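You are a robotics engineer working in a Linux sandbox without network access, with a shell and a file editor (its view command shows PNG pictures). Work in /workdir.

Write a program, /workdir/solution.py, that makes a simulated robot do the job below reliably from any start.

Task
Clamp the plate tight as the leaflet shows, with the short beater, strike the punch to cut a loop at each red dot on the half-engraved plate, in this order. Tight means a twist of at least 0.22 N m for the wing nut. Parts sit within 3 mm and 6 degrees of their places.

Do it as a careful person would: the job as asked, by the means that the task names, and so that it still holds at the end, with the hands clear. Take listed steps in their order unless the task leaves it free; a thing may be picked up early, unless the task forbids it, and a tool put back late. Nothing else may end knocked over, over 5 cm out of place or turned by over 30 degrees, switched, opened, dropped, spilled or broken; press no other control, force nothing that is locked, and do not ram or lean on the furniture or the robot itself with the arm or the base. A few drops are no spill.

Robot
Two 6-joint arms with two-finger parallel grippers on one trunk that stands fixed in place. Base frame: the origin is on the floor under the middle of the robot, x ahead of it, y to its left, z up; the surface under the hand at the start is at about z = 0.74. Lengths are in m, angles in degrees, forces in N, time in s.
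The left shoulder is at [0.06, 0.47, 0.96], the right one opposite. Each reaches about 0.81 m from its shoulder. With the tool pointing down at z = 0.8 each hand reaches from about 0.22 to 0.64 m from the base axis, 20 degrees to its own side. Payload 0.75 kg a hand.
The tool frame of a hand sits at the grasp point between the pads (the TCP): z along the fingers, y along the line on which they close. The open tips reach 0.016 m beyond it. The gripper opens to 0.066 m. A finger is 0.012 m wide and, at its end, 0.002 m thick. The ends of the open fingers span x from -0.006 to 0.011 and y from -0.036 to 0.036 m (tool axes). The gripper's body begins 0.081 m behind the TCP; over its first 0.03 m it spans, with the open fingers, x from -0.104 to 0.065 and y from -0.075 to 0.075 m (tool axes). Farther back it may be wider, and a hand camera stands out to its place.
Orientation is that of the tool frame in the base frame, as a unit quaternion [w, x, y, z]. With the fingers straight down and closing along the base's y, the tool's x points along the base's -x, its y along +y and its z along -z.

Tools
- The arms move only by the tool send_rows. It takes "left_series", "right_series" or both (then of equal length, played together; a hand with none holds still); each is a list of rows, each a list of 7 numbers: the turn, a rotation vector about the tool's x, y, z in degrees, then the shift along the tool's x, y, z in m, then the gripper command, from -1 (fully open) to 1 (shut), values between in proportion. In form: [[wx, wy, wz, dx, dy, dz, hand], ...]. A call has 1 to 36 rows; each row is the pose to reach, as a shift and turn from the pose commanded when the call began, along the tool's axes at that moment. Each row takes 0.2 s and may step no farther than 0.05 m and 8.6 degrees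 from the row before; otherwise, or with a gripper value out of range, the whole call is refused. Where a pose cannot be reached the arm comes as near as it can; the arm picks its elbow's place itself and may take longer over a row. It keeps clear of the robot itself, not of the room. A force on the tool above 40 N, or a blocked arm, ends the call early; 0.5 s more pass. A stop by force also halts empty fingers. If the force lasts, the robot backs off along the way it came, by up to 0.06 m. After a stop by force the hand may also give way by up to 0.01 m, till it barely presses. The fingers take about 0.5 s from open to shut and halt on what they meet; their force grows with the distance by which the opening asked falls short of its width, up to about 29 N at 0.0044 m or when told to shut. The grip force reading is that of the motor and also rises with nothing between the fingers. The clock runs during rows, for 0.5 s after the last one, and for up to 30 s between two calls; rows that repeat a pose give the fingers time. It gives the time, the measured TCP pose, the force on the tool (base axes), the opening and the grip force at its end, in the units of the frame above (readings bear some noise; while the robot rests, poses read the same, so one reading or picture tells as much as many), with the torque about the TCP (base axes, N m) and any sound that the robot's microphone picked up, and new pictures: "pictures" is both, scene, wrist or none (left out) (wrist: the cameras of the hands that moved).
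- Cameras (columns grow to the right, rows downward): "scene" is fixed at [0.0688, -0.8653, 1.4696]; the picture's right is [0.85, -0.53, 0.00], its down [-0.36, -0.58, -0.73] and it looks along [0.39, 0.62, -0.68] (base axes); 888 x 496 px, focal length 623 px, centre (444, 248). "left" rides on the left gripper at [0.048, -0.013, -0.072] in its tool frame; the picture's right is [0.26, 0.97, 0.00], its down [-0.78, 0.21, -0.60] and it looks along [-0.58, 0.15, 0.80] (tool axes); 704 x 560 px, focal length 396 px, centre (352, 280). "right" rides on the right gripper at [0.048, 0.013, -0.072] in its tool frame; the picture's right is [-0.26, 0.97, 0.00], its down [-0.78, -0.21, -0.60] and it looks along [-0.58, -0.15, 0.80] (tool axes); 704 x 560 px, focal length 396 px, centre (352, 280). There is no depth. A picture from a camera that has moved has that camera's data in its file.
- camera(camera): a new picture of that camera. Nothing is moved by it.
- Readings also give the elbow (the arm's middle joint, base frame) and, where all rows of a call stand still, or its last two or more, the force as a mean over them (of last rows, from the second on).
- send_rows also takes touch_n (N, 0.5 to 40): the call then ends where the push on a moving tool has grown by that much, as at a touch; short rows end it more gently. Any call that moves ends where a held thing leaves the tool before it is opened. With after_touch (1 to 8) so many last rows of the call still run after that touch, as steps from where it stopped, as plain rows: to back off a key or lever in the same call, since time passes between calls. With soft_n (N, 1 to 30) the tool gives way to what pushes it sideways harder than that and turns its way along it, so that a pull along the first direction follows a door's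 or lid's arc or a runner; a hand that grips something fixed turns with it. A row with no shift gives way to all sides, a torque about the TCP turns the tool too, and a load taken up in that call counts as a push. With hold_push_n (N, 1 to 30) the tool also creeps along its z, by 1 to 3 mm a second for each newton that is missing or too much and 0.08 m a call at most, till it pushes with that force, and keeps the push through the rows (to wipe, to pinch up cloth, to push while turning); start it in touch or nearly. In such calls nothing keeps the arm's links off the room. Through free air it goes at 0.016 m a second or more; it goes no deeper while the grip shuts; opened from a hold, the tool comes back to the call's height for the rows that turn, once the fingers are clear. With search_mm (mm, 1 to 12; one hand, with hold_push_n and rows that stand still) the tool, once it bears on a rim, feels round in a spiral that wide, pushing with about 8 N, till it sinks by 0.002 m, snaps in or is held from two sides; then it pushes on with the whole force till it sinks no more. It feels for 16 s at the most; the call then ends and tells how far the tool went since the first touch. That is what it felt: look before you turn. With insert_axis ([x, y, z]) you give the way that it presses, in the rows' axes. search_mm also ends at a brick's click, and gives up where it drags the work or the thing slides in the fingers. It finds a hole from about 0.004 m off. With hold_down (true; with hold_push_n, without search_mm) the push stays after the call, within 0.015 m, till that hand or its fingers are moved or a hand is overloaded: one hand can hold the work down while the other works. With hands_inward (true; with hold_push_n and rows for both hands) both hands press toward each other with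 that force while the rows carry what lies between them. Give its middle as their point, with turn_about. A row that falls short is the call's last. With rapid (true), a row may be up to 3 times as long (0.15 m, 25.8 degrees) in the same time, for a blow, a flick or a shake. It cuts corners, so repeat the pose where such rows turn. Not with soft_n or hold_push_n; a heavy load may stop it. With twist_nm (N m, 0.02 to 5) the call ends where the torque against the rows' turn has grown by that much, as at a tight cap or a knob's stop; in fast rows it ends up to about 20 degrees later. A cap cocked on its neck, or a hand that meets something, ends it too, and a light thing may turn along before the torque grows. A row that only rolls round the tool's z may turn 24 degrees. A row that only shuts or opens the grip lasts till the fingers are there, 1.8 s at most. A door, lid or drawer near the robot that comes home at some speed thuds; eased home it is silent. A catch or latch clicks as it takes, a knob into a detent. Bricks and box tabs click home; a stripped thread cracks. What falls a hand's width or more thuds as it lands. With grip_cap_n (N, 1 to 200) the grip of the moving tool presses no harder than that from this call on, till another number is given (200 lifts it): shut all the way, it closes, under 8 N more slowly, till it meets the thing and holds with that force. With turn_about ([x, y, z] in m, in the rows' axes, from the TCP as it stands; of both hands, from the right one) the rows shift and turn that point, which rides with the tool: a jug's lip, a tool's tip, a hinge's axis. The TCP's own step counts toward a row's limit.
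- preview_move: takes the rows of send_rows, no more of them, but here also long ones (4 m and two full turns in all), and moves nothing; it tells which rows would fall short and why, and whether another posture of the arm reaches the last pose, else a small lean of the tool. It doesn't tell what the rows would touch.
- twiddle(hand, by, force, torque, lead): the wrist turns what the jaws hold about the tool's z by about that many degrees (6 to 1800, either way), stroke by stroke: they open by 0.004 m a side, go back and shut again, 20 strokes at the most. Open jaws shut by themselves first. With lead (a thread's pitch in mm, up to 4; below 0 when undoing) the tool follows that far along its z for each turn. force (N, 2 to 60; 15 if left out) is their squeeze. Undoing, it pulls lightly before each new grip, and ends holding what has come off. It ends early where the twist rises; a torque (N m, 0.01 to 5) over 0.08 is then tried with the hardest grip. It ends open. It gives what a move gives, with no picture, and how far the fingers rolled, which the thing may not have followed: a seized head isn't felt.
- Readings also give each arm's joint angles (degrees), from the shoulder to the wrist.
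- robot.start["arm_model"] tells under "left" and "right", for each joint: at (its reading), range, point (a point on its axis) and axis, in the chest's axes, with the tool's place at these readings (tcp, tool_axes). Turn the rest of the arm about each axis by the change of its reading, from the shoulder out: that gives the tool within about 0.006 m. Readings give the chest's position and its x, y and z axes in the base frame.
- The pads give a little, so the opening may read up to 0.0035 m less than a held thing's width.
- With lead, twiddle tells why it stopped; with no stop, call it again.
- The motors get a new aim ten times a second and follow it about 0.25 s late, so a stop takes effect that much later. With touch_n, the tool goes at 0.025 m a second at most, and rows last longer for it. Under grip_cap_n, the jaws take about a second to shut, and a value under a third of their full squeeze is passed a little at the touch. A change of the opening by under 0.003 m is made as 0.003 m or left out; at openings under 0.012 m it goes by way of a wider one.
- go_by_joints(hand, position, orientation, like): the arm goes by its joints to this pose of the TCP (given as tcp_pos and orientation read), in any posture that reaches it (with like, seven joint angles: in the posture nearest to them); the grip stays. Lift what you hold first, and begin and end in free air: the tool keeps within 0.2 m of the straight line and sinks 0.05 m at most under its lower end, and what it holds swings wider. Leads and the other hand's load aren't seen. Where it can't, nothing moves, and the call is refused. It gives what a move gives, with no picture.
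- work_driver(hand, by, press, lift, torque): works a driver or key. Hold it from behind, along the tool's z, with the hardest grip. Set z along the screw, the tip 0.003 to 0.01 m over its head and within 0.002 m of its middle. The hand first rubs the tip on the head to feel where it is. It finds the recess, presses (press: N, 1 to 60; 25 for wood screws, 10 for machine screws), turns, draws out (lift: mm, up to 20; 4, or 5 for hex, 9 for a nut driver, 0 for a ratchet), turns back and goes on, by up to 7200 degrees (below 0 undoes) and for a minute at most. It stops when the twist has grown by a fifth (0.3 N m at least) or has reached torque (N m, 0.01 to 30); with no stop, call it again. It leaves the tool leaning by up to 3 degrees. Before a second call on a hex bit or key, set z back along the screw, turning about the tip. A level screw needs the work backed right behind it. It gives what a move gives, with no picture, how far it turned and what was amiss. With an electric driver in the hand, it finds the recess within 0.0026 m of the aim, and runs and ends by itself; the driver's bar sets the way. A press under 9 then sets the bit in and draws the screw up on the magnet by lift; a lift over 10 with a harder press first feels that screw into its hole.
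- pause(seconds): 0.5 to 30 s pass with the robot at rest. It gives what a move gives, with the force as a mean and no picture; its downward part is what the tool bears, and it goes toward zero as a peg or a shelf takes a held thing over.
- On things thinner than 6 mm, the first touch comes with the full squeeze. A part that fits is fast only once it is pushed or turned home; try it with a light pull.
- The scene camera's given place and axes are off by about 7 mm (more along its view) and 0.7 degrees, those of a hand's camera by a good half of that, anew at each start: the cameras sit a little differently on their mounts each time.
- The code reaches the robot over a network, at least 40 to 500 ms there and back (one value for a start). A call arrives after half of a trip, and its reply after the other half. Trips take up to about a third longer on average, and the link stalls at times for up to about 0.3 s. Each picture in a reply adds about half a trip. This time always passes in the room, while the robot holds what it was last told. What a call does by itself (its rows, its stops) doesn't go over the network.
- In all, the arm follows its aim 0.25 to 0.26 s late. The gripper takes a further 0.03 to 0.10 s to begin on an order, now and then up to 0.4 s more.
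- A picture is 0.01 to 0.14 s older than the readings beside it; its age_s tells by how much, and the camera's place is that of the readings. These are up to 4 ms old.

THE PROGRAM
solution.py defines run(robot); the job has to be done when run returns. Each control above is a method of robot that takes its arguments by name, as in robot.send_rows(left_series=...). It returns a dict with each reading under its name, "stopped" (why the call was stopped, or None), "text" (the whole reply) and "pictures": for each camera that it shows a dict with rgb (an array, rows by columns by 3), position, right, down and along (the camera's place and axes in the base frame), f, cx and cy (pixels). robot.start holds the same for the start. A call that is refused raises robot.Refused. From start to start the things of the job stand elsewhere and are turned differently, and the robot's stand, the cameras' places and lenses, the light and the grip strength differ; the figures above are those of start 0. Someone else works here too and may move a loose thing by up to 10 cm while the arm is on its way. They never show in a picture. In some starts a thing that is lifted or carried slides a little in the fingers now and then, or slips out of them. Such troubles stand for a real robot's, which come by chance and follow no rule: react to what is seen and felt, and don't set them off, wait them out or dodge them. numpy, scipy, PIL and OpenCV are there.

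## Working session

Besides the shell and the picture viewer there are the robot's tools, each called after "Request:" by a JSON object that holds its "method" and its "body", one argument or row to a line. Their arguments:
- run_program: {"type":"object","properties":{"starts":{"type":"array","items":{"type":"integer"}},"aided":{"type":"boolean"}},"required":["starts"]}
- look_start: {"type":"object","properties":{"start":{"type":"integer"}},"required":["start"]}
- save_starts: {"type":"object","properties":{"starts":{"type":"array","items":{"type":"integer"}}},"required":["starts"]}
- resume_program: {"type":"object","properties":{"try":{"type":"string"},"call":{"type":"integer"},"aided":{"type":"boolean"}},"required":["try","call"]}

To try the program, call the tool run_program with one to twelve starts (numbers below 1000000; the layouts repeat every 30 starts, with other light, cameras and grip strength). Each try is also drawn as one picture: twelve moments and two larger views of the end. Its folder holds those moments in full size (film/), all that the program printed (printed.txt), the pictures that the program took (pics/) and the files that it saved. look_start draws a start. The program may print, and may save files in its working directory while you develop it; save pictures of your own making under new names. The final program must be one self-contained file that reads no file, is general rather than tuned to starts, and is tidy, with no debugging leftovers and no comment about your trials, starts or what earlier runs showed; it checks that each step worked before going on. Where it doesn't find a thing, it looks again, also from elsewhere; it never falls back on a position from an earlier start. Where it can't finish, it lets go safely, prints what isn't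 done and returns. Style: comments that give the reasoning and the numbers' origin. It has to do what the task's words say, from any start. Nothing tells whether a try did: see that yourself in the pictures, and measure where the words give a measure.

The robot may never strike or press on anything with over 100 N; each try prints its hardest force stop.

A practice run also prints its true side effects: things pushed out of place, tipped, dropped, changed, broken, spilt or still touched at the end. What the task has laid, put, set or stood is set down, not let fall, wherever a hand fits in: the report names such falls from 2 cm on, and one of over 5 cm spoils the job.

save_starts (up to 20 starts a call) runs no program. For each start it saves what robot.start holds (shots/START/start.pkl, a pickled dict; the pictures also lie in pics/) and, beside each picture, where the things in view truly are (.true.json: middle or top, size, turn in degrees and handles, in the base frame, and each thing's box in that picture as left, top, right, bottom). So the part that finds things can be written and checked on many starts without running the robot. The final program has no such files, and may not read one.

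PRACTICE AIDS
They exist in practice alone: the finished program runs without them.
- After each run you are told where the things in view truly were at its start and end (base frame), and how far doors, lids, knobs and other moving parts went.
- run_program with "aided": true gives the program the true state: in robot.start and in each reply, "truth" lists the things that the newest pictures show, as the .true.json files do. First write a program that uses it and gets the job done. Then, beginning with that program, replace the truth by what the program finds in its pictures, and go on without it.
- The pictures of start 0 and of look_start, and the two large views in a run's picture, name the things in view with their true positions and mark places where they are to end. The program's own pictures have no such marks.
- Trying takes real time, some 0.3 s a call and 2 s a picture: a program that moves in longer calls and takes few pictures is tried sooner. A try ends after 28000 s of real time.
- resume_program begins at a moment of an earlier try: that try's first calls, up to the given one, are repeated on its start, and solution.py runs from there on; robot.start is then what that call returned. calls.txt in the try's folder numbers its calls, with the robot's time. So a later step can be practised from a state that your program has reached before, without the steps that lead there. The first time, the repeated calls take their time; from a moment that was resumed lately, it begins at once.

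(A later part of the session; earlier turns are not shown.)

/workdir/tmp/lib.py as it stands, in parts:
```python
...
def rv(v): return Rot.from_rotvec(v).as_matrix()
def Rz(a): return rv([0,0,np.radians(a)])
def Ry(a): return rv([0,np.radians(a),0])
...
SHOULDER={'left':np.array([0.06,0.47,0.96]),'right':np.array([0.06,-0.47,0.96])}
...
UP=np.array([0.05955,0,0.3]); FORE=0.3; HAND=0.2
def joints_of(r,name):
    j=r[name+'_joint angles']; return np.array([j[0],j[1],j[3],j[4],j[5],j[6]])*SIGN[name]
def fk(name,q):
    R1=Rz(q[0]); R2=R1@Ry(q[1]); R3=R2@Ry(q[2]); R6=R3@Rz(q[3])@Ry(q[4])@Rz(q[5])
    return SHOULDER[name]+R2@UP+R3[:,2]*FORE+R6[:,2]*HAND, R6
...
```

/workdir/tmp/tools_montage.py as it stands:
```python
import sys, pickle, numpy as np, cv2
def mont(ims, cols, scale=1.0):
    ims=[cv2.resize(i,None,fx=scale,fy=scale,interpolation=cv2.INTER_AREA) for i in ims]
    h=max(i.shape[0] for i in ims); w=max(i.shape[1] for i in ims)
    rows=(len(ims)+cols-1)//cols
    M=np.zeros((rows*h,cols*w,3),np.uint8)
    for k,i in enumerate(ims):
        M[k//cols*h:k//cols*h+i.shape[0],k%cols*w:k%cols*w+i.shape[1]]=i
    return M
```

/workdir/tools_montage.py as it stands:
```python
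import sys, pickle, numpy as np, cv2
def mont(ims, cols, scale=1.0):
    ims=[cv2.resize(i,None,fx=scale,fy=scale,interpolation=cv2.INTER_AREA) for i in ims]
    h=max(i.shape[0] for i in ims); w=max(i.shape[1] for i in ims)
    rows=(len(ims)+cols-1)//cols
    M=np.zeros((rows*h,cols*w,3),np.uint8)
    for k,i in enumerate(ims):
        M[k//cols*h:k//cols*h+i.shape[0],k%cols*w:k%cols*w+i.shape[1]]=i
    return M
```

View /workdir/tmp/a.png

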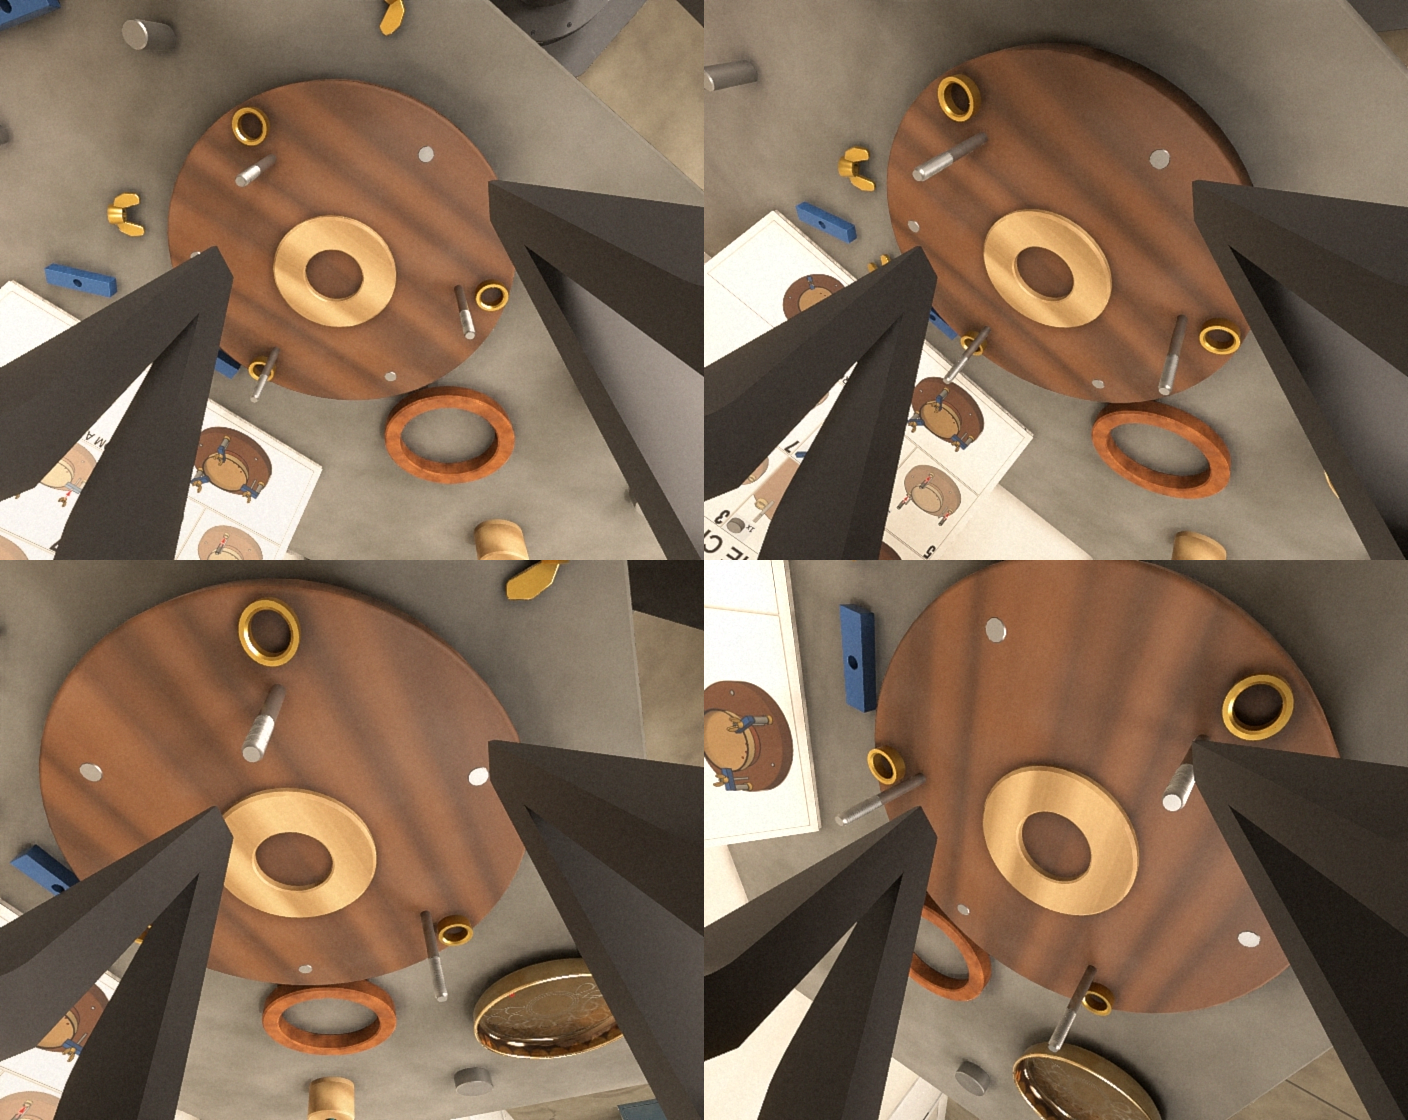

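```bash
cd /workdir/tmp; cat > ba0.py <<'E'
from lib import *
from scipy.optimize import least_squares
np.set_printoptions(linewidth=200,suppress=True,precision=4)
log=[e for e in pickle.load(open('../runs/007_start0/log.pkl','rb')) if e['r']['pictures']]
obs={10:dict(k2=(250,125),k1=(492,296),k0=(261,370),t2=(241,182),t1=(470,335),t0=(256,398),b2=(271,159),b1=(460,288),b0=(275,350),s1=(426,154),s0=(390,376),post=(134,34),st2=(78,282)),
15:dict(k2=(252,98),k1=(516,339),k0=(268,345),t2=(214,175),t1=(460,390),t0=(243,380),b2=(279,140),b1=(477,318),b0=(285,328),s1=(455,158),s0=(394,384),s2=(209,226),st2=(120,223)),
8:dict(k2=(269,72),k1=(455,373),t2=(254,193),t1=(442,438),b2=(277,130),b1=(425,353),s2=(91,212),s1=(479,216),s0=(305,409),anv=(474,524)),
17:dict(k2=(554,147),k0=(181,206),k1=(394,441),t2=(469,242),t0=(137,261),t1=(350,487),b0=(217,217),b1=(386,407),s2=(292,70),s0=(259,350),s1=(545,379),st1=(149,101),anv=(266,520))}
fix=dict(post=(.38,-.269,.78),st2=(.637,-.264,.752),st1=(.64,-.111,.752),anv=(.483,.41,.758))
def pt(n,g):
    if n in fix: return np.array(fix[n])
    x,y,yaw,z,rk,hk,rt,ht,rs=g; a=yaw+int(n[1])*2*np.pi/3
    r,h={'k':(rk,hk),'t':(rt,ht),'b':(rt,0),'s':(rs,0)}[n[0]]
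    if n[0]=='s': a+=np.pi/3
    return np.array([x+r*np.cos(a),y+r*np.sin(a),z+h])
def res(x):
    out=[]
    for i,(k,o) in enumerate(obs.items()):
        c=log[k]['r']['pictures']['right']; d=x[9+6*i:15+6*i]
        R=rv(d[3:])@np.array([c['right'],c['down'],c['along']]).T; p=c['position']+d[:3]
        for n,uv in o.items():
            v=R.T@(pt(n,x[:9])-p); out+=list(v[:2]/v[2]*c['f']+[352,280]-uv)
        out+=list(d[:3]/0.02)+list(d[3:]/0.1)
    return np.array(out)
s=least_squares(res,np.r_[.45,-.04,0,.77,.135,.008,.11,.07,.13,np.zeros(24)],loss='soft_l1')
print(s.x[:9],np.sqrt(np.mean(s.fun**2)))
for d in s.x[9:].reshape(-1,6): print(d[:3]*1000,np.degrees(d[3:]))
E
python3 ba0.py
```

```text
[ 0.4533 -0.0601 -0.0022  0.7745  0.1347  0.0068  0.1073  0.0665  0.1245] 0.6320675892512828
[ 1.3607 -7.9247  2.2262] [-0.544   2.0136 -0.4725]
[ 3.0869 -4.6897  3.2916] [-1.2465  1.639  -1.5854]
[ 2.1026 -3.3882  1.114 ] [-0.622   2.1656 -0.7269]
[ 5.2673 -5.0818 -0.1247] [-0.7929  1.3286 -1.8086]
```

```bash
cd /workdir/tmp; python3 -c "
import cv2,glob,pickle
from tools_montage import *
log=[e for e in pickle.load(open('../runs/007_start0/log.pkl','rb')) if e['r']['pictures']]
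def cr(k,x,y,w=130):
    im=log[k]['r']['pictures'][log[k]['arm']]['rgb'][:,:,::-1]
    x=max(0,min(704-w,x-w//2)); y=max(0,min(560-w,y-w//2))
    return cv2.resize(im[y:y+w,x:x+w],(470,470),interpolation=cv2.INTER_CUBIC)
ims=[cr(8,268,120,200),cr(17,554,150),cr(17,360,290,180),cr(18,410,200,200),cr(18,45,95),cr(18,630,90),cr(14,640,150,100),cr(14,110,95,100)]
cv2.imwrite('a.png',mont(ims,4,1.0))
"
```

```text
(no output)
```

View /workdir/tmp/a.png

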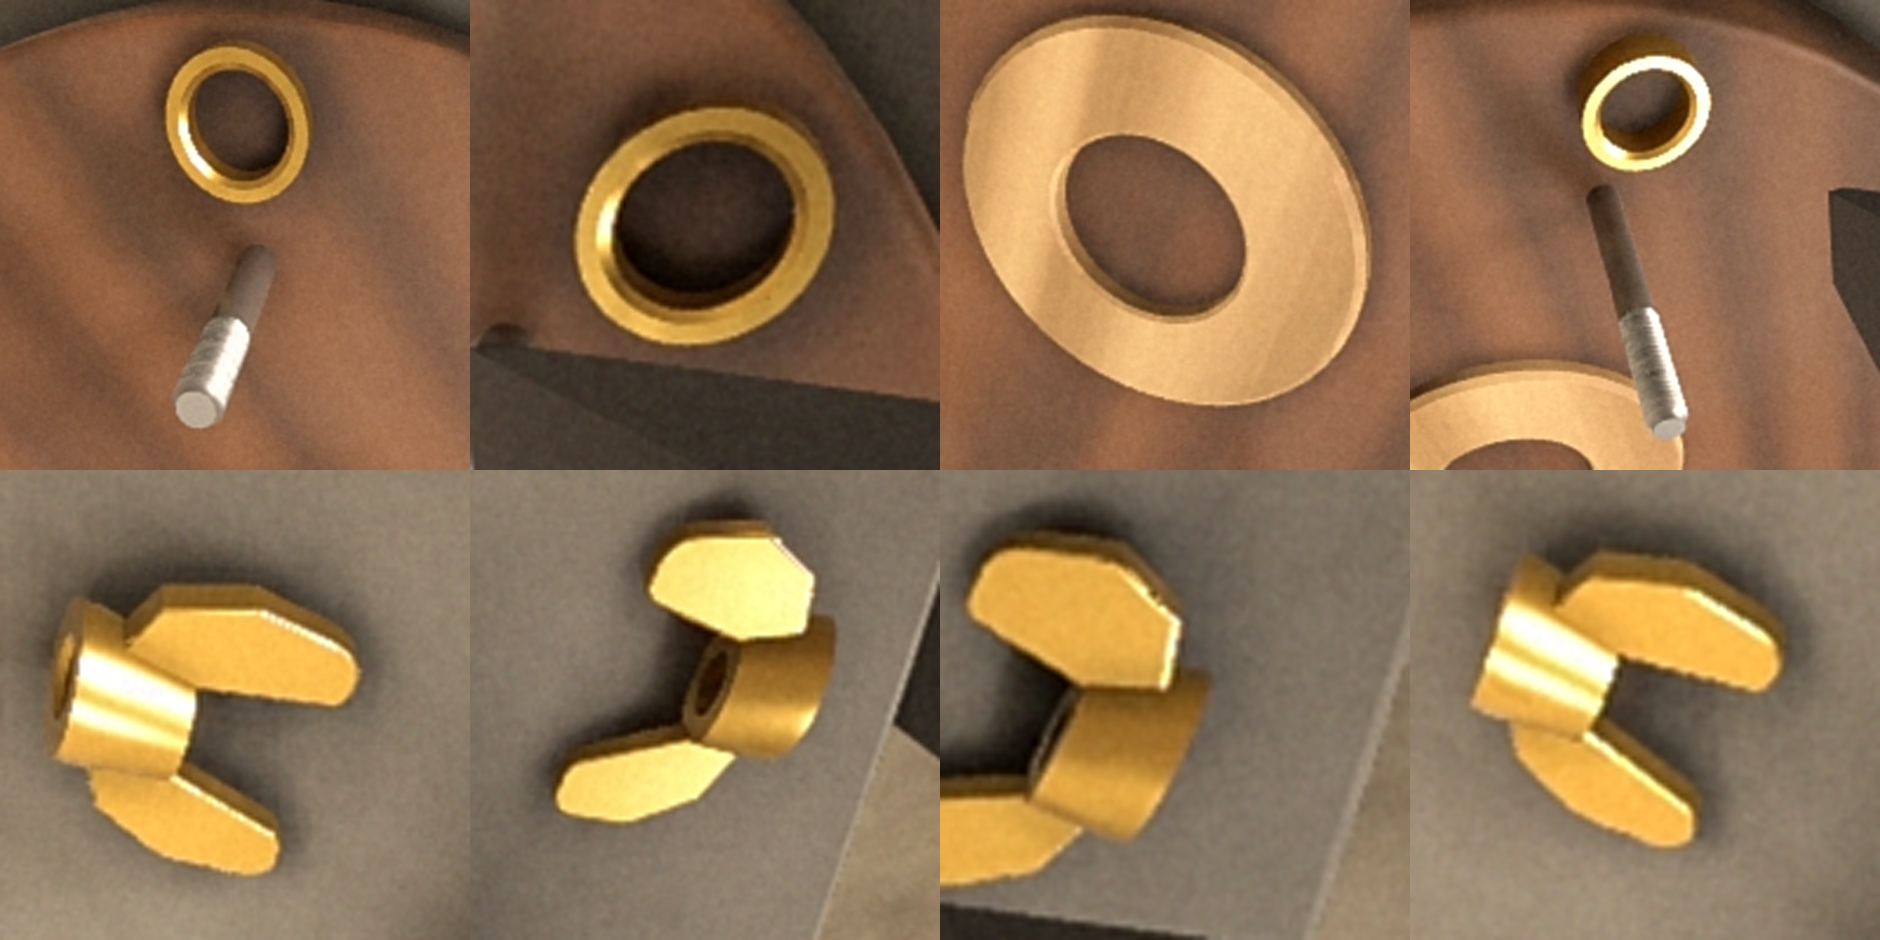

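```bash
cd /workdir/tmp; cat > edge.py <<'E'
from lib import *
from scipy.optimize import least_squares
from scipy.ndimage import map_coordinates
np.set_printoptions(linewidth=200,suppress=True,precision=4)
class View:
    def __init__(s,pic):
        s.rgb=pic['rgb']; s.f=pic['f']; s.c=np.array([pic['cx'],pic['cy']])-0.5
        s.p=np.array(pic['position'],float); u,_,vt=np.linalg.svd(np.array([pic['right'],pic['down'],pic['along']]).T); s.R=u@vt
        s.p0,s.R0=s.p.copy(),s.R.copy()
        s.img=cv2.GaussianBlur(s.rgb.astype(np.float32),(0,0),0.6)
    def proj(s,P,p=None,R=None):
        v=(P-(s.p if p is None else p))@(s.R if R is None else R)
        return v[...,:2]/np.maximum(v[...,2:],1e-3)*s.f+s.c
def feat(c):
    l=np.log(c+10); return np.stack([l.mean(-1),l[...,0]-l[...,1],l[...,1]-l[...,2]],-1)
def search(view,uv,n,w,reach):
    """n: unit normal pointing outward; w: (N,3) weights; returns offset, strength"""
    t=np.arange(-reach-2.5,reach+2.51,0.5); tang=n[:,::-1]*[1,-1]
    prof=0
    for s in (-1,0,1):
        xy=(uv[:,None]+t[None,:,None]*n[:,None]+s*tang[:,None]).astype(np.float32)
        prof=prof+cv2.remap(view.img,xy[...,0],xy[...,1],cv2.INTER_LINEAR,borderMode=cv2.BORDER_REPLICATE)/3
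    F=(feat(prof)*w[:,None]).sum(-1)
    g=(F[:,1:-9]+F[:,3:-7]-F[:,7:-3]-F[:,9:-1])/2; tt=t[5:-5]
    k=np.argmax(g*(1-0.4*(tt/reach)**2),1); i=np.arange(len(k)); st=g[i,k]
    win=prof[i[:,None],k[:,None]+np.arange(1,10)]
    d=win[:,0]-win[:,-1]; e=np.maximum(np.einsum('nkc,nc->nk',win[:,:-1]-win[:,1:],d),0)**2
    off=tt[k]+(e*(np.arange(8)-3.5)*0.5).sum(1)/(e.sum(1)+1e-9)
    h,wd=view.rgb.shape[:2]
    ins=(uv[:,0]>reach+3)&(uv[:,0]<wd-reach-4)&(uv[:,1]>reach+3)&(uv[:,1]<h-reach-4)
    return off,st*ins
def ring(c,r,z,n=60):
    a=np.arange(n)*2*np.pi/n; u=np.stack([np.cos(a),np.sin(a),0*a],1)
    return np.array([c[0],c[1],z])+r*u,u
def fingermask(view,arm):
    m=np.zeros(view.rgb.shape[:2],np.uint8)
    polys=[[(218,243),(238,275),(205,560),(0,560),(0,350)],[(485,176),(704,203),(704,560),(690,560),(485,220)]]
    for P in polys:
        P=np.array(P)
        if arm=='left': P[:,0]=703-P[:,0]
        cv2.fillPoly(m,[P],1)
    return cv2.dilate(m,np.ones((45,45),np.uint8))
E
cat > ba1.py <<'E'
from edge import *
import sys
names=['R','rw','hw','rwi','rk','hk','rko','rs','rsc','rt','ht','rst','hwo']
G0=np.array([0.150,0.054,0.004,0.026,0.1347,0.007,0.0135,0.1245,0.005,0.1073,0.0665,0.004,0.003])
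ZB=0.775
def model(B,G,cam):
    """returns pts, outward dirs, weights, visible"""
    R,rw,hw,rwi,rk,hk,rko,rs,rsc,rt,ht,rst,hwo=G; z=ZB; out=[]
    def add(c,r,zz,n,w,sel,sign=1,tag=0):
        P,u=ring(c,r,zz,n); f=((cam-P)*u).sum(1)/np.linalg.norm(cam-P,axis=1)
        out.append((P,u*sign,np.tile(w,(n,1)),{'far':f<-0.03,'near':f>0.03,'all':f>-9}[sel],np.full(n,tag)))
    c=B[:2]
    add(c,R,z-0.001,200,[0,1.5,0],'far',tag=0)
    add(c,rw,z+hwo,80,[1,0,0],'far',tag=1); add(c,rw,z,80,[1,0,0],'near',tag=1)
    add(c,rwi,z+hw,40,[1,0,0],'near',-1,tag=2); add(c,rwi,z,40,[1,0,0],'far',-1,tag=2)
    for k in range(3):
        a=B[2]+k*2*np.pi/3; e=np.array([np.cos(a),np.sin(a)]); e2=np.array([np.cos(a+np.pi/3),np.sin(a+np.pi/3)])
        add(c+rk*e,rko,z+hk,30,[.5,0,.5],'far',tag=3); add(c+rk*e,rko,z,30,[0.2,0,.8],'near',tag=3)
        add(c+rs*e2,rsc,z+0.0005,14,[.5,-1,0],'all',tag=4)
        s=c+rt*e; d=(cam[:2]-s); d/=np.linalg.norm(d); side=np.array([-d[1],d[0],0])
        for sg in (1,-1):
            zz=np.linspace(0.005,ht-0.004,12); P=np.c_[np.tile(s,(12,1)),z+zz]+sg*side*rst
            out.append((P,np.tile(sg*side,(12,1)),np.tile([0.1,-1.2,0],(12,1)),np.full(12,np.linalg.norm(cam[:2]-s)>0.04),np.full(12,5)))
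        add(s,rst-0.001,z+ht,12,[.5,-1,0],'far',tag=6)
    return [np.concatenate(x) for x in zip(*out)]
def measure(v,B,G,reach):
    P,u,w,vis,tag=model(B,G,v.p); uv=v.proj(P)
    T=np.cross([0,0,1.],u); T[tag==5]=[0,0,1]
    t=v.proj(P+1e-4*T)-uv; n=t[:,::-1]*[1,-1]; n/=np.linalg.norm(n,axis=1,keepdims=True)+1e-12
    n*=np.sign(((v.proj(P+1e-4*u)-uv)*n).sum(1))[:,None]
    off,st=search(v,uv,n,w,reach); ij=np.clip(uv.round().astype(int),0,[703,559])
    ok=vis&(st>0.12)&(v.mask[ij[:,1],ij[:,0]]==0)
    v.idx=np.nonzero(ok)[0]; v.n=n[ok]; v.t=(uv+off[:,None]*n)[ok]; v.pref=v.p.copy(); v.tag=tag[ok]
def resid(v,B,G,d=np.zeros(6)):
    P=model(B,G,v.pref)[0][v.idx]
    return ((v.proj(P,v.p+d[:3],rv(d[3:])@v.R)-v.t)*v.n).sum(1)
def fitcam(v,B,G,reaches=(22,16,10,6,4,3)):
    for reach in reaches:
        measure(v,B,G,reach); P=model(B,G,v.pref)[0][v.idx]
        def f(d):
            p=v.p+d[:3]; R=rv(d[3:])@v.R
            return np.r_[((v.proj(P,p,R)-v.t)*v.n).sum(1),(p-v.p0)/0.015*max(1,reach/3),Rot.from_matrix(R@v.R0.T).as_rotvec()/0.06*max(1,reach/3)]
        s=least_squares(f,np.zeros(6),loss='cauchy',f_scale=max(0.3,reach/8),x_scale=[.001]*3+[.003]*3)
        v.p=v.p+s.x[:3]; v.R=rv(s.x[3:])@v.R
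    r=s.fun[:-6]; v.q=(np.mean(abs(r)<0.7),np.median(abs(r)),len(r))
def load(run):
    V=[]
    for e in pickle.load(open(f'../runs/{run}/log.pkl','rb')):
        if e['r']['pictures']:
            v=View(e['r']['pictures'][e['arm']]); v.arm=e['arm']; v.e=e; v.mask=fingermask(v,v.arm); V.append(v)
    return V
if __name__=='__main__':
    V=load('007_start0'); B=np.array([0.4533,-0.0601,-0.002]); G=G0.copy()
    for v in V:
        if v.arm=='right': v.R=rv(np.radians([-.7,1.8,-1]))@v.R; v.p=v.p+[.003,-.005,.002]
    for it in range(4):
        for v in V: fitcam(v,B,G,*([] if it<2 else [(4,3)]))
        good=[v for v in V if v.q[0]>(0.5 if it<1 else 0.7)]
        print(it,len(good),np.round([v.q[0] for v in V],2))
        # Schur-complement GN on geometry, rk fixed as scale
        for gn in range(4):
            H=np.zeros((13,13)); b=np.zeros(13); st=[]
            for v in good:
                r=resid(v,B,G); Jg=np.array([(resid(v,B,G+1e-6*e)-r)/1e-6 for e in np.eye(13)]).T; Jc=np.array([(resid(v,B,G,1e-6*e)-r)/1e-6 for e in np.eye(6)]).T
                W=1/(1+(r/0.4)**2); A=np.linalg.inv(Jc.T*W@Jc); C=Jg.T*W@Jc
                H+=Jg.T*W@Jg-C@A@C.T; b+=Jg.T*W@r-C@A@(Jc.T*W@r); st.append((A,C,Jc.T*W@r))
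            H[4,4]+=1e14; dg=-np.linalg.solve(H,b); G+=dg
            for v,(A,C,bc) in zip(good,st):
                d=-A@(bc+C.T@dg); v.p=v.p+d[:3]; v.R=rv(d[3:])@v.R
        print(dict(zip(names,(G*1000).round(2).tolist())))
    pickle.dump((B,G),open('G.pkl','wb'))
    for v in V: print(v.arm,np.round(v.q,2),((v.p-v.p0)*1000).round(1),np.degrees(Rot.from_matrix(v.R@v.R0.T).as_rotvec()).round(2))
E
time python3 ba1.py
```

```text
0 52 [0.72 0.56 0.63 0.62 0.62 0.57 0.69 0.65 0.65 0.66 0.62 0.57 0.67 0.64 0.62 0.7  0.61 0.54 0.57 0.68 0.62 0.65 0.62 0.66 0.56 0.58 0.58 0.57 0.69 0.58 0.52 0.64 0.59 0.57 0.6  0.64 0.64 0.69 0.69
 0.62 0.69 0.68 0.64 0.67 0.69 0.67 0.59 0.65 0.71 0.66 0.67 0.7 ]
{'R': 151.06, 'rw': 53.32, 'hw': 5.26, 'rwi': 25.52, 'rk': 134.7, 'hk': 9.3, 'rko': 12.61, 'rs': 124.79, 'rsc': 5.46, 'rt': 107.7, 'ht': 68.11, 'rst': 3.84, 'hwo': 4.6}
1 52 [0.94 0.8  0.9  0.88 0.9  0.91 0.9  0.85 0.87 0.77 0.86 0.81 0.79 0.86 0.83 0.89 0.81 0.76 0.75 0.9  0.89 0.87 0.84 0.91 0.83 0.93 0.92 0.87 0.82 0.85 0.78 0.81 0.83 0.85 0.85 0.87 0.83 0.84 0.84
 0.85 0.85 0.75 0.81 0.91 0.85 0.87 0.89 0.87 0.8  0.88 0.88 0.82]
{'R': 151.11, 'rw': 53.27, 'hw': 5.3, 'rwi': 25.5, 'rk': 134.7, 'hk': 9.47, 'rko': 12.57, 'rs': 124.81, 'rsc': 5.51, 'rt': 107.71, 'ht': 68.23, 'rst': 3.81, 'hwo': 4.7}
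2 52 [0.93 0.78 0.91 0.88 0.9  0.92 0.91 0.86 0.85 0.77 0.86 0.83 0.8  0.86 0.83 0.89 0.81 0.79 0.74 0.89 0.88 0.86 0.84 0.91 0.82 0.91 0.92 0.87 0.82 0.86 0.79 0.81 0.84 0.86 0.85 0.87 0.82 0.84 0.83
 0.87 0.85 0.75 0.8  0.9  0.85 0.86 0.89 0.88 0.81 0.89 0.87 0.82]
{'R': 151.12, 'rw': 53.27, 'hw': 5.31, 'rwi': 25.5, 'rk': 134.7, 'hk': 9.49, 'rko': 12.56, 'rs': 124.81, 'rsc': 5.52, 'rt': 107.71, 'ht': 68.26, 'rst': 3.8, 'hwo': 4.71}
3 52 [0.93 0.77 0.91 0.88 0.9  0.92 0.9  0.86 0.85 0.78 0.87 0.83 0.8  0.86 0.83 0.9  0.81 0.78 0.74 0.89 0.89 0.87 0.84 0.9  0.82 0.91 0.92 0.88 0.82 0.86 0.79 0.81 0.83 0.86 0.84 0.88 0.82 0.84 0.83
 0.87 0.85 0.75 0.8  0.9  0.85 0.87 0.89 0.88 0.81 0.89 0.88 0.82]
{'R': 151.12, 'rw': 53.26, 'hw': 5.31, 'rwi': 25.5, 'rk': 134.7, 'hk': 9.49, 'rko': 12.56, 'rs': 124.81, 'rsc': 5.52, 'rt': 107.71, 'ht': 68.26, 'rst': 3.79, 'hwo': 4.72}
right [  0.93   0.17 236.  ] [ 1.3 -1.3  3.6] [-0.49  2.45 -0.07]
right [  0.77   0.26 288.  ] [ 0.2 -1.7  1.5] [-0.13  2.03 -0.23]
right [  0.91   0.2  299.  ] [ 3.2 -3.2  4. ] [-1.    2.29 -1.17]
right [  0.88   0.18 305.  ] [ 3.4 -3.6  3.6] [-1.36  1.61 -1.77]
right [  0.9    0.21 354.  ] [ 1.1 -3.9  4.8] [-0.32  2.55  0.54]
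right [  0.92   0.19 266.  ] [ 1.9 -2.8  4.5] [-0.67  2.59 -0.54]
right [  0.9    0.22 286.  ] [ 2.  -3.5  6. ] [-0.6   2.68  0.08]
right [  0.86   0.2  276.  ] [ 3.  -3.9  4.7] [-0.75  2.54 -0.53]
right [  0.85   0.21 284.  ] [ 0.9 -3.2  3. ] [-0.85  2.07 -0.86]
right [  0.78   0.24 294.  ] [ 1.2 -5.1  0.2] [-0.2   1.92 -0.34]
right [  0.87   0.2  375.  ] [ 1.3 -5.8  4.9] [-0.98  2.18 -0.63]
right [  0.83   0.26 313.  ] [ 0.6 -5.4  2.5] [-0.82  1.75 -1.07]
right [  0.8    0.19 261.  ] [ 2.9 -4.1  5.1] [-0.97  2.44 -0.06]
right [  0.86   0.22 307.  ] [ 3.  -5.9  6.1] [-1.1   2.36 -0.56]
right [  0.83   0.23 288.  ] [ 1.7 -2.   1.5] [-0.65  2.11 -1.09]
right [  0.9    0.18 366.  ] [ 2.9 -5.2  5.2] [-1.25  1.75 -1.57]
right [  0.81   0.21 305.  ] [ 0.8 -2.5  2.7] [-0.8   2.21 -0.91]
right [  0.78   0.24 327.  ] [ 5.  -5.6  1.3] [-0.88  1.23 -1.78]
right [  0.74   0.26 260.  ] [ 0.4 -0.2  1.6] [-0.03  2.17 -0.32]
right [  0.89   0.18 375.  ] [ 0.7 -3.2  5.3] [-0.12  2.54  0.74]
right [  0.89   0.24 341.  ] [ 1.3 -4.1  4.4] [-0.29  2.69 -0.2 ]
right [  0.87   0.21 334.  ] [ 2.8 -4.8  4.6] [-1.18  1.93 -1.43]
right [  0.84   0.21 320.  ] [-0.  -3.2  4.5] [-0.43  2.35  0.06]
right [  0.9    0.17 260.  ] [ 0.8 -0.5  5.4] [-0.06  2.66  0.41]
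right [  0.82   0.24 284.  ] [ 6.8 -0.6  2.2] [-1.23  1.68 -1.53]
right [  0.91   0.24 338.  ] [ 0.8 -5.5  5.7] [-0.88  2.48 -0.29]
left [  0.92   0.18 330.  ] [-0.1  0.1  4. ] [0.12 1.56 2.28]
left [  0.88   0.18 296.  ] [0.6 1.3 4. ] [-1.1   0.36  2.45]
left [  0.82   0.17 281.  ] [-0.2  0.8  4.1] [0.88 0.84 2.67]
left [  0.86   0.2  363.  ] [-0.1  0.9  3.3] [0.01 0.35 2.82]
left [  0.79   0.23 292.  ] [-0.1 -0.   3.6] [-0.15  1.03  2.63]
left [  0.81   0.17 362.  ] [-0.6  0.2  3.5] [0.8  0.44 2.74]
left [  0.83   0.22 311.  ] [0.5 0.5 3.5] [-0.8   1.39  2.21]
left [  0.86   0.19 302.  ] [0.7 0.9 3.9] [-1.3  -0.25  2.35]
left [  0.84   0.2  340.  ] [0.6 1.2 3.7] [-0.5  -0.4   2.71]
left [  0.88   0.21 346.  ] [0.4 2.3 3.4] [-0.39 -0.32  2.77]
left [  0.82   0.18 330.  ] [-0.3  0.7  4. ] [0.76 0.71 2.68]
left [  0.84   0.19 285.  ] [0.2 0.5 3.6] [0.91 0.98 2.63]
left [  0.83   0.2  341.  ] [0.9 1.4 3.3] [-0.91 -0.01  2.57]
left [  0.87   0.23 367.  ] [-0.2  1.6  3.6] [-0.37 -0.48  2.82]
left [  0.85   0.16 345.  ] [0.2 1.6 3.6] [-0.55  0.04  2.81]
left [  0.75   0.17 291.  ] [1.2 0.8 4.2] [0.16 0.36 2.79]
left [  0.8   0.2 332. ] [1.5 1.3 3.2] [-0.43  0.29  2.77]
left [  0.9   0.2 318. ] [0.4 1.3 3.6] [-0.52  0.3   2.73]
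left [  0.85   0.17 344.  ] [0.1 1.8 3.2] [-0.71 -0.53  2.77]
left [  0.87   0.19 308.  ] [0.1 1.3 3.8] [0.03 0.16 2.83]
left [  0.89   0.13 275.  ] [0.5 0.8 3.7] [-0.44  0.16  2.75]
left [  0.88   0.18 286.  ] [0.6 1.8 4.4] [-0.66  0.25  2.61]
left [  0.81   0.19 367.  ] [0.  1.3 4.3] [0.08 0.29 2.83]
left [  0.89   0.18 376.  ] [0.2 1.4 3.8] [-1.28 -0.67  2.46]
left [  0.88   0.16 273.  ] [0.5 1.4 3.5] [-0.79 -0.15  2.64]
left [  0.82   0.17 376.  ] [0.4 0.7 4.1] [-0.13  0.22  2.8 ]
real	1m6.746s
user	0m44.695s
sys	0m0.384s
```

```bash
cd /workdir/tmp; cat > ba2.py <<'E'
from ba1 import *
B0,G=pickle.load(open('G.pkl','rb')); G=G*135/134.7
out={}
for run in ['007_start0','007_start30','007_start1']:
    V=load(run); B=B0.copy()
    if run.endswith('t1'):
        # coarse search of block pose
        best=[]
        for dx in np.arange(-.06,.061,.015):
          for dy in np.arange(-.06,.12,.015):
            v=V[4]; Bt=B0+[dx,dy,0]; measure(v,Bt,G,8); best.append(((v.tag<3).sum(),dx,dy))
        _,dx,dy=max(best); B=B0+[dx,dy,0]
        bb=[]
        for a in np.radians(np.arange(-20,21,5)):
            v=V[4]; v.p,v.R=v.p0.copy(),v.R0.copy(); fitcam(v,B+[0,0,a],G); bb.append((v.q[0]*v.q[2],a))
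        B=B+[0,0,max(bb)[1]]; print(B,bb); v.p,v.R=v.p0.copy(),v.R0.copy()
    for v in V: fitcam(v,B,G,(30,22,16,10,6,4,3))
    print(run,np.round([v.q[0] for v in V],2))
    out[run]=(B,[dict(arm=v.arm,p=v.p,R=v.R,p0=v.p0,R0=v.R0,q=v.q,cmd=v.e['q'],r={k:x for k,x in v.e['r'].items() if k not in('pictures','truth')}) for v in V])
pickle.dump(out,open('poses.pkl','wb'))
E
time python3 ba2.py
```

```text
007_start0 [0.92 0.77 0.91 0.88 0.9  0.92 0.9  0.86 0.85 0.77 0.86 0.83 0.8  0.86 0.83 0.9  0.81 0.77 0.74 0.89 0.89 0.87 0.84 0.9  0.82 0.91 0.92 0.88 0.82 0.86 0.79 0.82 0.83 0.86 0.85 0.87 0.83 0.84 0.83
 0.87 0.85 0.75 0.81 0.9  0.85 0.86 0.89 0.88 0.81 0.89 0.87 0.83]
007_start30 [0.8  0.73 0.79 0.74 0.85 0.77 0.77 0.76 0.75 0.76 0.8  0.81 0.78 0.77 0.74 0.79 0.7  0.72 0.7  0.82 0.82 0.76 0.78 0.8  0.72 0.85 0.84 0.77 0.76 0.79 0.69 0.75 0.78 0.81 0.82 0.81 0.76 0.8  0.78
 0.79 0.78 0.76 0.77 0.83 0.75 0.8  0.75 0.74 0.72 0.8  0.76 0.79]
[ 0.4533 -0.0151  0.1725] [(np.float64(226.0), np.float64(-0.3490658503988659)), (np.float64(227.0), np.float64(-0.2617993877991494)), (np.float64(322.0), np.float64(-0.17453292519943295)), (np.float64(326.0), np.float64(-0.08726646259971647)), (np.float64(320.0), np.float64(0.0)), (np.float64(325.0), np.float64(0.08726646259971647)), (np.float64(326.0), np.float64(0.17453292519943295)), (np.float64(233.0), np.float64(0.2617993877991494)), (np.float64(230.0), np.float64(0.3490658503988659))]
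007_start1 [0.77 0.77 0.83 0.78 0.88 0.77 0.81 0.81 0.76 0.74 0.77 0.79 0.83 0.79 0.78 0.83 0.79 0.77 0.7  0.8  0.81 0.8  0.75 0.78 0.76 0.82 0.88 0.81 0.8  0.83 0.79 0.78 0.81 0.87 0.84 0.8  0.84 0.82 0.79
 0.83 0.78 0.74 0.79 0.81 0.8  0.83 0.83 0.76 0.78 0.83 0.76 0.78]
real	0m37.722s
user	0m34.586s
sys	0m1.166s
```

```bash
cd /workdir/tmp; cat > km.py <<'E'
from lib import *
from scipy.optimize import least_squares
np.set_printoptions(linewidth=200,suppress=True,precision=2)
D=pickle.load(open('poses.pkl','rb'))
def mount(arm):
    s=1 if arm=='right' else -1
    M=np.array([[-.2558*s,.9667,0],[-.7764,-.2054*s,-.5958],[-.576,-.1524*s,.8031]]).T; u,_,vt=np.linalg.svd(M)
    return np.array([.0484,.0128*s,-.0721]),u@vt
def frames(arm,q):
    R1=Rz(q[0]); R2=R1@Ry(q[1]); R3=R2@Ry(q[2]); R4=R3@Rz(q[3]); R5=R4@Ry(q[4]); R6=R5@Rz(q[5])
    S=SHOULDER[arm]; E=S+R2@UP; W=E+R3[:,2]*FORE
    return [S,S,E,W,W,W],[R1[:,2],R1[:,1],R2[:,1],R3[:,2],R4[:,1],R6[:,2]],S,E,W,R6
def grav(arm,q):
    o,a,S,E,W,R6=frames(arm,q)
    ms=[(0.8,S+(E-S)*.7,1),(0.73,E+(W-E)*.55,2),(0.9,W+R6[:,2]*.08,5)]
    return np.array([sum(np.cross(c-o[j],[0,0,-9.81*m])@a[j] for m,c,l in ms if l>=j) for j in range(6)])
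def fineq(v):
    arm=v['arm']; q0=joints_of(v['r'],arm); mp,mR=mount(arm)
    def f(q):
        p,R=fk(arm,q); return np.r_[(q-q0)/0.05,(p-v['r'][arm+'_tcp_pos'])/1e-4,(p+R@mp-v['p0'])/1e-4,Rot.from_matrix(R@mR@v['R0'].T).as_rotvec()/3e-4]
    s=least_squares(f,q0); return s.x,s.fun
if __name__=='__main__':
  for run,(B,V) in D.items():
    for arm in ('right','left'):
        W=[v for v in V if v['arm']==arm and v['q'][0]>0.7]
        for v in W: v['j'],v['fun']=fineq(v); v['g']=grav(arm,v['j'])
        mp,mR=mount(arm)
        for mode in ('off','off+sag','off+sag+play'):
            def f(x,pr=True):
                out=[]
                for v in W:
                    q=v['j']+x[:6]
                    if 'sag' in mode: q=q+x[18:24]*v['g']
                    if 'play' in mode: q=q+x[24:30]*np.tanh((v['cmd']-v['j']-np.array([0,-.7,0,0,0,0]))/.1)
                    p,R=fk(arm,q); cp=p+R@(mp+x[6:9]/1000); cR=R@rv(np.radians(x[9:12]))@mR
                    Rb=rv(np.radians(x[15:18])); c=np.array([.45,-.06,.775]); cp=c+Rb@(cp-c)+x[12:15]/1000; cR=Rb@cR
                    # compare where the block centre appears, and the turn
                    out+=list((cR@(v['R'].T@(c-v['p']))+cp-c)*1000/0.3)+list(np.degrees(Rot.from_matrix(cR@v['R'].T).as_rotvec())/0.08)
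                return np.r_[out,x[:6]/3,x[6:9]/4,x[9:12]/.5,x[12:15]/30,x[15:17]/.02,x[17]/10,x[18:30]/3]
            s=least_squares(f,np.zeros(30)); r=s.fun[:-30].reshape(-1,6)
            print(run,arm,len(W),mode,'rms mm',r[:,:3].std(0)*.3,'deg',r[:,3:].std(0)*.08)
            if mode!='off': print('     off',s.x[:6],'cam',s.x[6:12],'blk',s.x[12:18],'sag',s.x[18:24],'play',s.x[24:])
E
time python3 km.py
```

```text
007_start0 right 26 off rms mm [0.25 0.34 0.36] deg [0.08 0.1  0.07]
007_start0 right 26 off+sag rms mm [0.28 0.31 0.35] deg [0.08 0.1  0.07]
     off [-0.26 -0.05 -0.51  1.04  2.2   0.22] cam [ 0.62  0.13  3.78 -0.02  0.55  0.01] blk [ 3.23 -0.68  3.63  0.09  0.11  0.12] sag [-0.   -0.    0.01  0.11 -0.09  0.  ] play [0. 0. 0. 0. 0. 0.]
007_start0 right 26 off+sag+play rms mm [0.28 0.27 0.37] deg [0.07 0.1  0.07]
     off [-0.27  0.01 -0.39  0.46  2.23  0.22] cam [ 0.5   0.14  3.89 -0.    0.53  0.01] blk [ 3.18 -0.86  3.8   0.08  0.1   0.11] sag [ 0.   -0.01 -0.03  0.11 -0.1   0.  ] play [0.02 0.01 0.02 0.62 0.04 0.04]
007_start0 left 26 off rms mm [0.17 0.2  0.17] deg [0.06 0.05 0.04]
007_start0 left 26 off+sag rms mm [0.17 0.2  0.17] deg [0.05 0.05 0.04]
     off [-0.03  0.18  0.13  0.1   0.1  -2.89] cam [ 1.04  1.93  0.74  0.16 -0.12 -0.11] blk [-0.42  0.36  6.11 -0.    0.01 -0.15] sag [-0.   -0.01 -0.02  0.02  0.1   0.  ] play [0. 0. 0. 0. 0. 0.]
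007_start0 left 26 off+sag+play rms mm [0.17 0.2  0.17] deg [0.05 0.05 0.04]
     off [-0.03  0.18  0.13  0.1   0.1  -2.9 ] cam [ 1.04  1.92  0.74  0.16 -0.13 -0.11] blk [-0.43  0.36  6.18 -0.01  0.01 -0.15] sag [ 0.   -0.01 -0.02  0.01  0.08  0.  ] play [-0.   -0.    0.    0.01 -0.   -0.  ]
007_start30 right 25 off rms mm [0.37 0.32 0.38] deg [0.08 0.11 0.06]
007_start30 right 25 off+sag rms mm [0.36 0.29 0.36] deg [0.08 0.1  0.06]
     off [-0.25  0.26 -0.31  1.    2.16  0.47] cam [-2.26  3.51  3.02  0.18  0.01 -0.04] blk [ 2.22 -1.52  5.11  0.08  0.11  0.05] sag [-0.   -0.01 -0.09  0.24  0.    0.  ] play [0. 0. 0. 0. 0. 0.]
007_start30 right 25 off+sag+play rms mm [0.37 0.28 0.38] deg [0.07 0.1  0.05]
     off [-0.26  0.2   0.11  1.01  2.16  0.45] cam [-2.29  3.5   3.11  0.18  0.   -0.04] blk [ 2.33 -1.47  5.17  0.07  0.1   0.04] sag [-0.   -0.01 -0.2   0.26 -0.01 -0.  ] play [ 0.02 -0.01 -0.01  0.01  0.03  0.01]
007_start30 left 25 off rms mm [0.32 0.38 0.58] deg [0.07 0.06 0.04]
007_start30 left 25 off+sag rms mm [0.32 0.38 0.58] deg [0.08 0.06 0.04]
     off [-0.07  0.02 -0.04  0.07  0.12 -3.08] cam [ 0.67 -1.95  3.27 -0.07 -0.17 -0.06] blk [-0.8   0.13  5.24 -0.01  0.01 -0.08] sag [-0.    0.    0.03 -0.07 -0.    0.  ] play [0. 0. 0. 0. 0. 0.]
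007_start30 left 25 off+sag+play rms mm [0.31 0.35 0.58] deg [0.07 0.06 0.04]
     off [-0.07 -0.   -0.12  0.06  0.09 -3.08] cam [ 0.69 -1.97  3.29 -0.07 -0.18 -0.06] blk [-0.76  0.1   5.39 -0.    0.01 -0.09] sag [ 0.    0.    0.05 -0.06  0.07  0.  ] play [-0.01  0.01  0.01  0.01  0.03 -0.02]
007_start1 right 25 off rms mm [0.21 0.21 0.27] deg [0.07 0.05 0.05]
007_start1 right 25 off+sag rms mm [0.22 0.2  0.27] deg [0.07 0.05 0.05]
     off [ 0.18  0.2  -0.46  0.59 -2.22  1.77] cam [-2.91  0.4  -0.28 -0.08  0.03  0.03] blk [ 2.08 -9.27  5.4   0.04  0.06  9.36] sag [ 0.   -0.01  0.05  0.01  0.05  0.  ] play [0. 0. 0. 0. 0. 0.]
007_start1 right 25 off+sag+play rms mm [0.22 0.18 0.24] deg [0.07 0.05 0.05]
     off [ 0.18  0.23 -0.31  0.6  -2.22  1.77] cam [-3.02  0.4  -0.07 -0.07  0.03  0.03] blk [ 2.07 -9.29  5.55  0.04  0.05  9.37] sag [ 0.   -0.02  0.01 -0.01 -0.01  0.  ] play [0.01 0.02 0.   0.01 0.   0.  ]
007_start1 left 26 off rms mm [1.22 0.49 0.79] deg [0.08 0.14 1.72]
007_start1 left 26 off+sag rms mm [1.14 0.49 0.76] deg [0.09 0.15 1.71]
     off [ 0.52 -1.66  1.46 -0.07  0.71  0.83] cam [-0.43  5.12  1.15  0.15 -0.42 -0.04] blk [  8.36 -12.17  -5.17   0.02  -0.04   9.32] sag [ 0.    0.08 -0.22  0.35  0.18  0.  ] play [0. 0. 0. 0. 0. 0.]
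007_start1 left 26 off+sag+play rms mm [1.04 0.82 0.71] deg [0.13 0.15 1.66]
     off [ 0.51 -0.82  1.27 -0.1   0.35  0.69] cam [-0.36  5.04  1.79  0.11 -0.49 -0.05] blk [  7.03 -11.07   0.02   0.03  -0.05   9.22] sag [ 0.    0.05 -0.22  0.23 -0.05  0.  ] play [-0.12 -0.03 -0.02  0.02  0.02 -0.45]
real	0m27.748s
user	0m26.821s
sys	0m0.061s
```

```bash
cd /workdir
cd tmp; cat > blk.py <<'E'
from ba1 import *
import ba1,json
ba1.ZB=0.770
B0,G=pickle.load(open('G.pkl','rb')); G=G*135/134.7
def top(v,z,x0,y0,nx,ny,res):
    X,Y=np.meshgrid(x0+np.arange(nx)*res,y0+np.arange(ny)*res,indexing='ij')
    uv=v.proj(np.stack([X,Y,X*0+z],-1)).astype(np.float32)
    return cv2.remap(v.img,uv[...,0],uv[...,1],cv2.INTER_LINEAR)
ims=[]; out=[]
for s in range(30):
    d=pickle.load(open(f'../shots/{s}/start.pkl','rb'))
    best=None
    for s2 in (s,s+30):
        if s2>=40: continue
        d=pickle.load(open(f'../shots/{s2}/start.pkl','rb'))
        v=View(d['pictures']['scene']); T=top(v,.77,.15,-.35,300,350,.002); F=feat(T)
        a=F[...,1]; a=np.clip(a-np.median(a),0,.25)
        yy,xx=np.mgrid[-90:91,-90:91]*.002; r=np.hypot(xx,yy)
        K=((r<.15)*1.0-((r>.152)&(r<.175))*1.0).astype(np.float32)
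        sc=cv2.filter2D(a,-1,K,borderType=cv2.BORDER_CONSTANT); i,j=np.unravel_index(sc.argmax(),sc.shape)
        if best is None or sc.max()>best[0]: best=(sc.max(),.15+i*.002,-.35+j*.002,T)
    _,x,y,T=best; im=T.astype(np.uint8)[::-1,::-1,::-1].copy()
    cv2.circle(im,(int(349-(y+.35)/.002),int(299-(x-.15)/.002)),76,(0,255,0),1); cv2.putText(im,f'{s} {x:.3f} {y:.3f}',(5,20),0,.6,(0,255,255),2); ims.append(im); out.append((x,y))
from tools_montage import mont
cv2.imwrite('a.png',mont(ims,6,.9)); out=np.array(out); print(out.min(0),out.max(0))
E
python3 blk.py
```

```text
[ 0.426 -0.142] [0.58  0.112]
```

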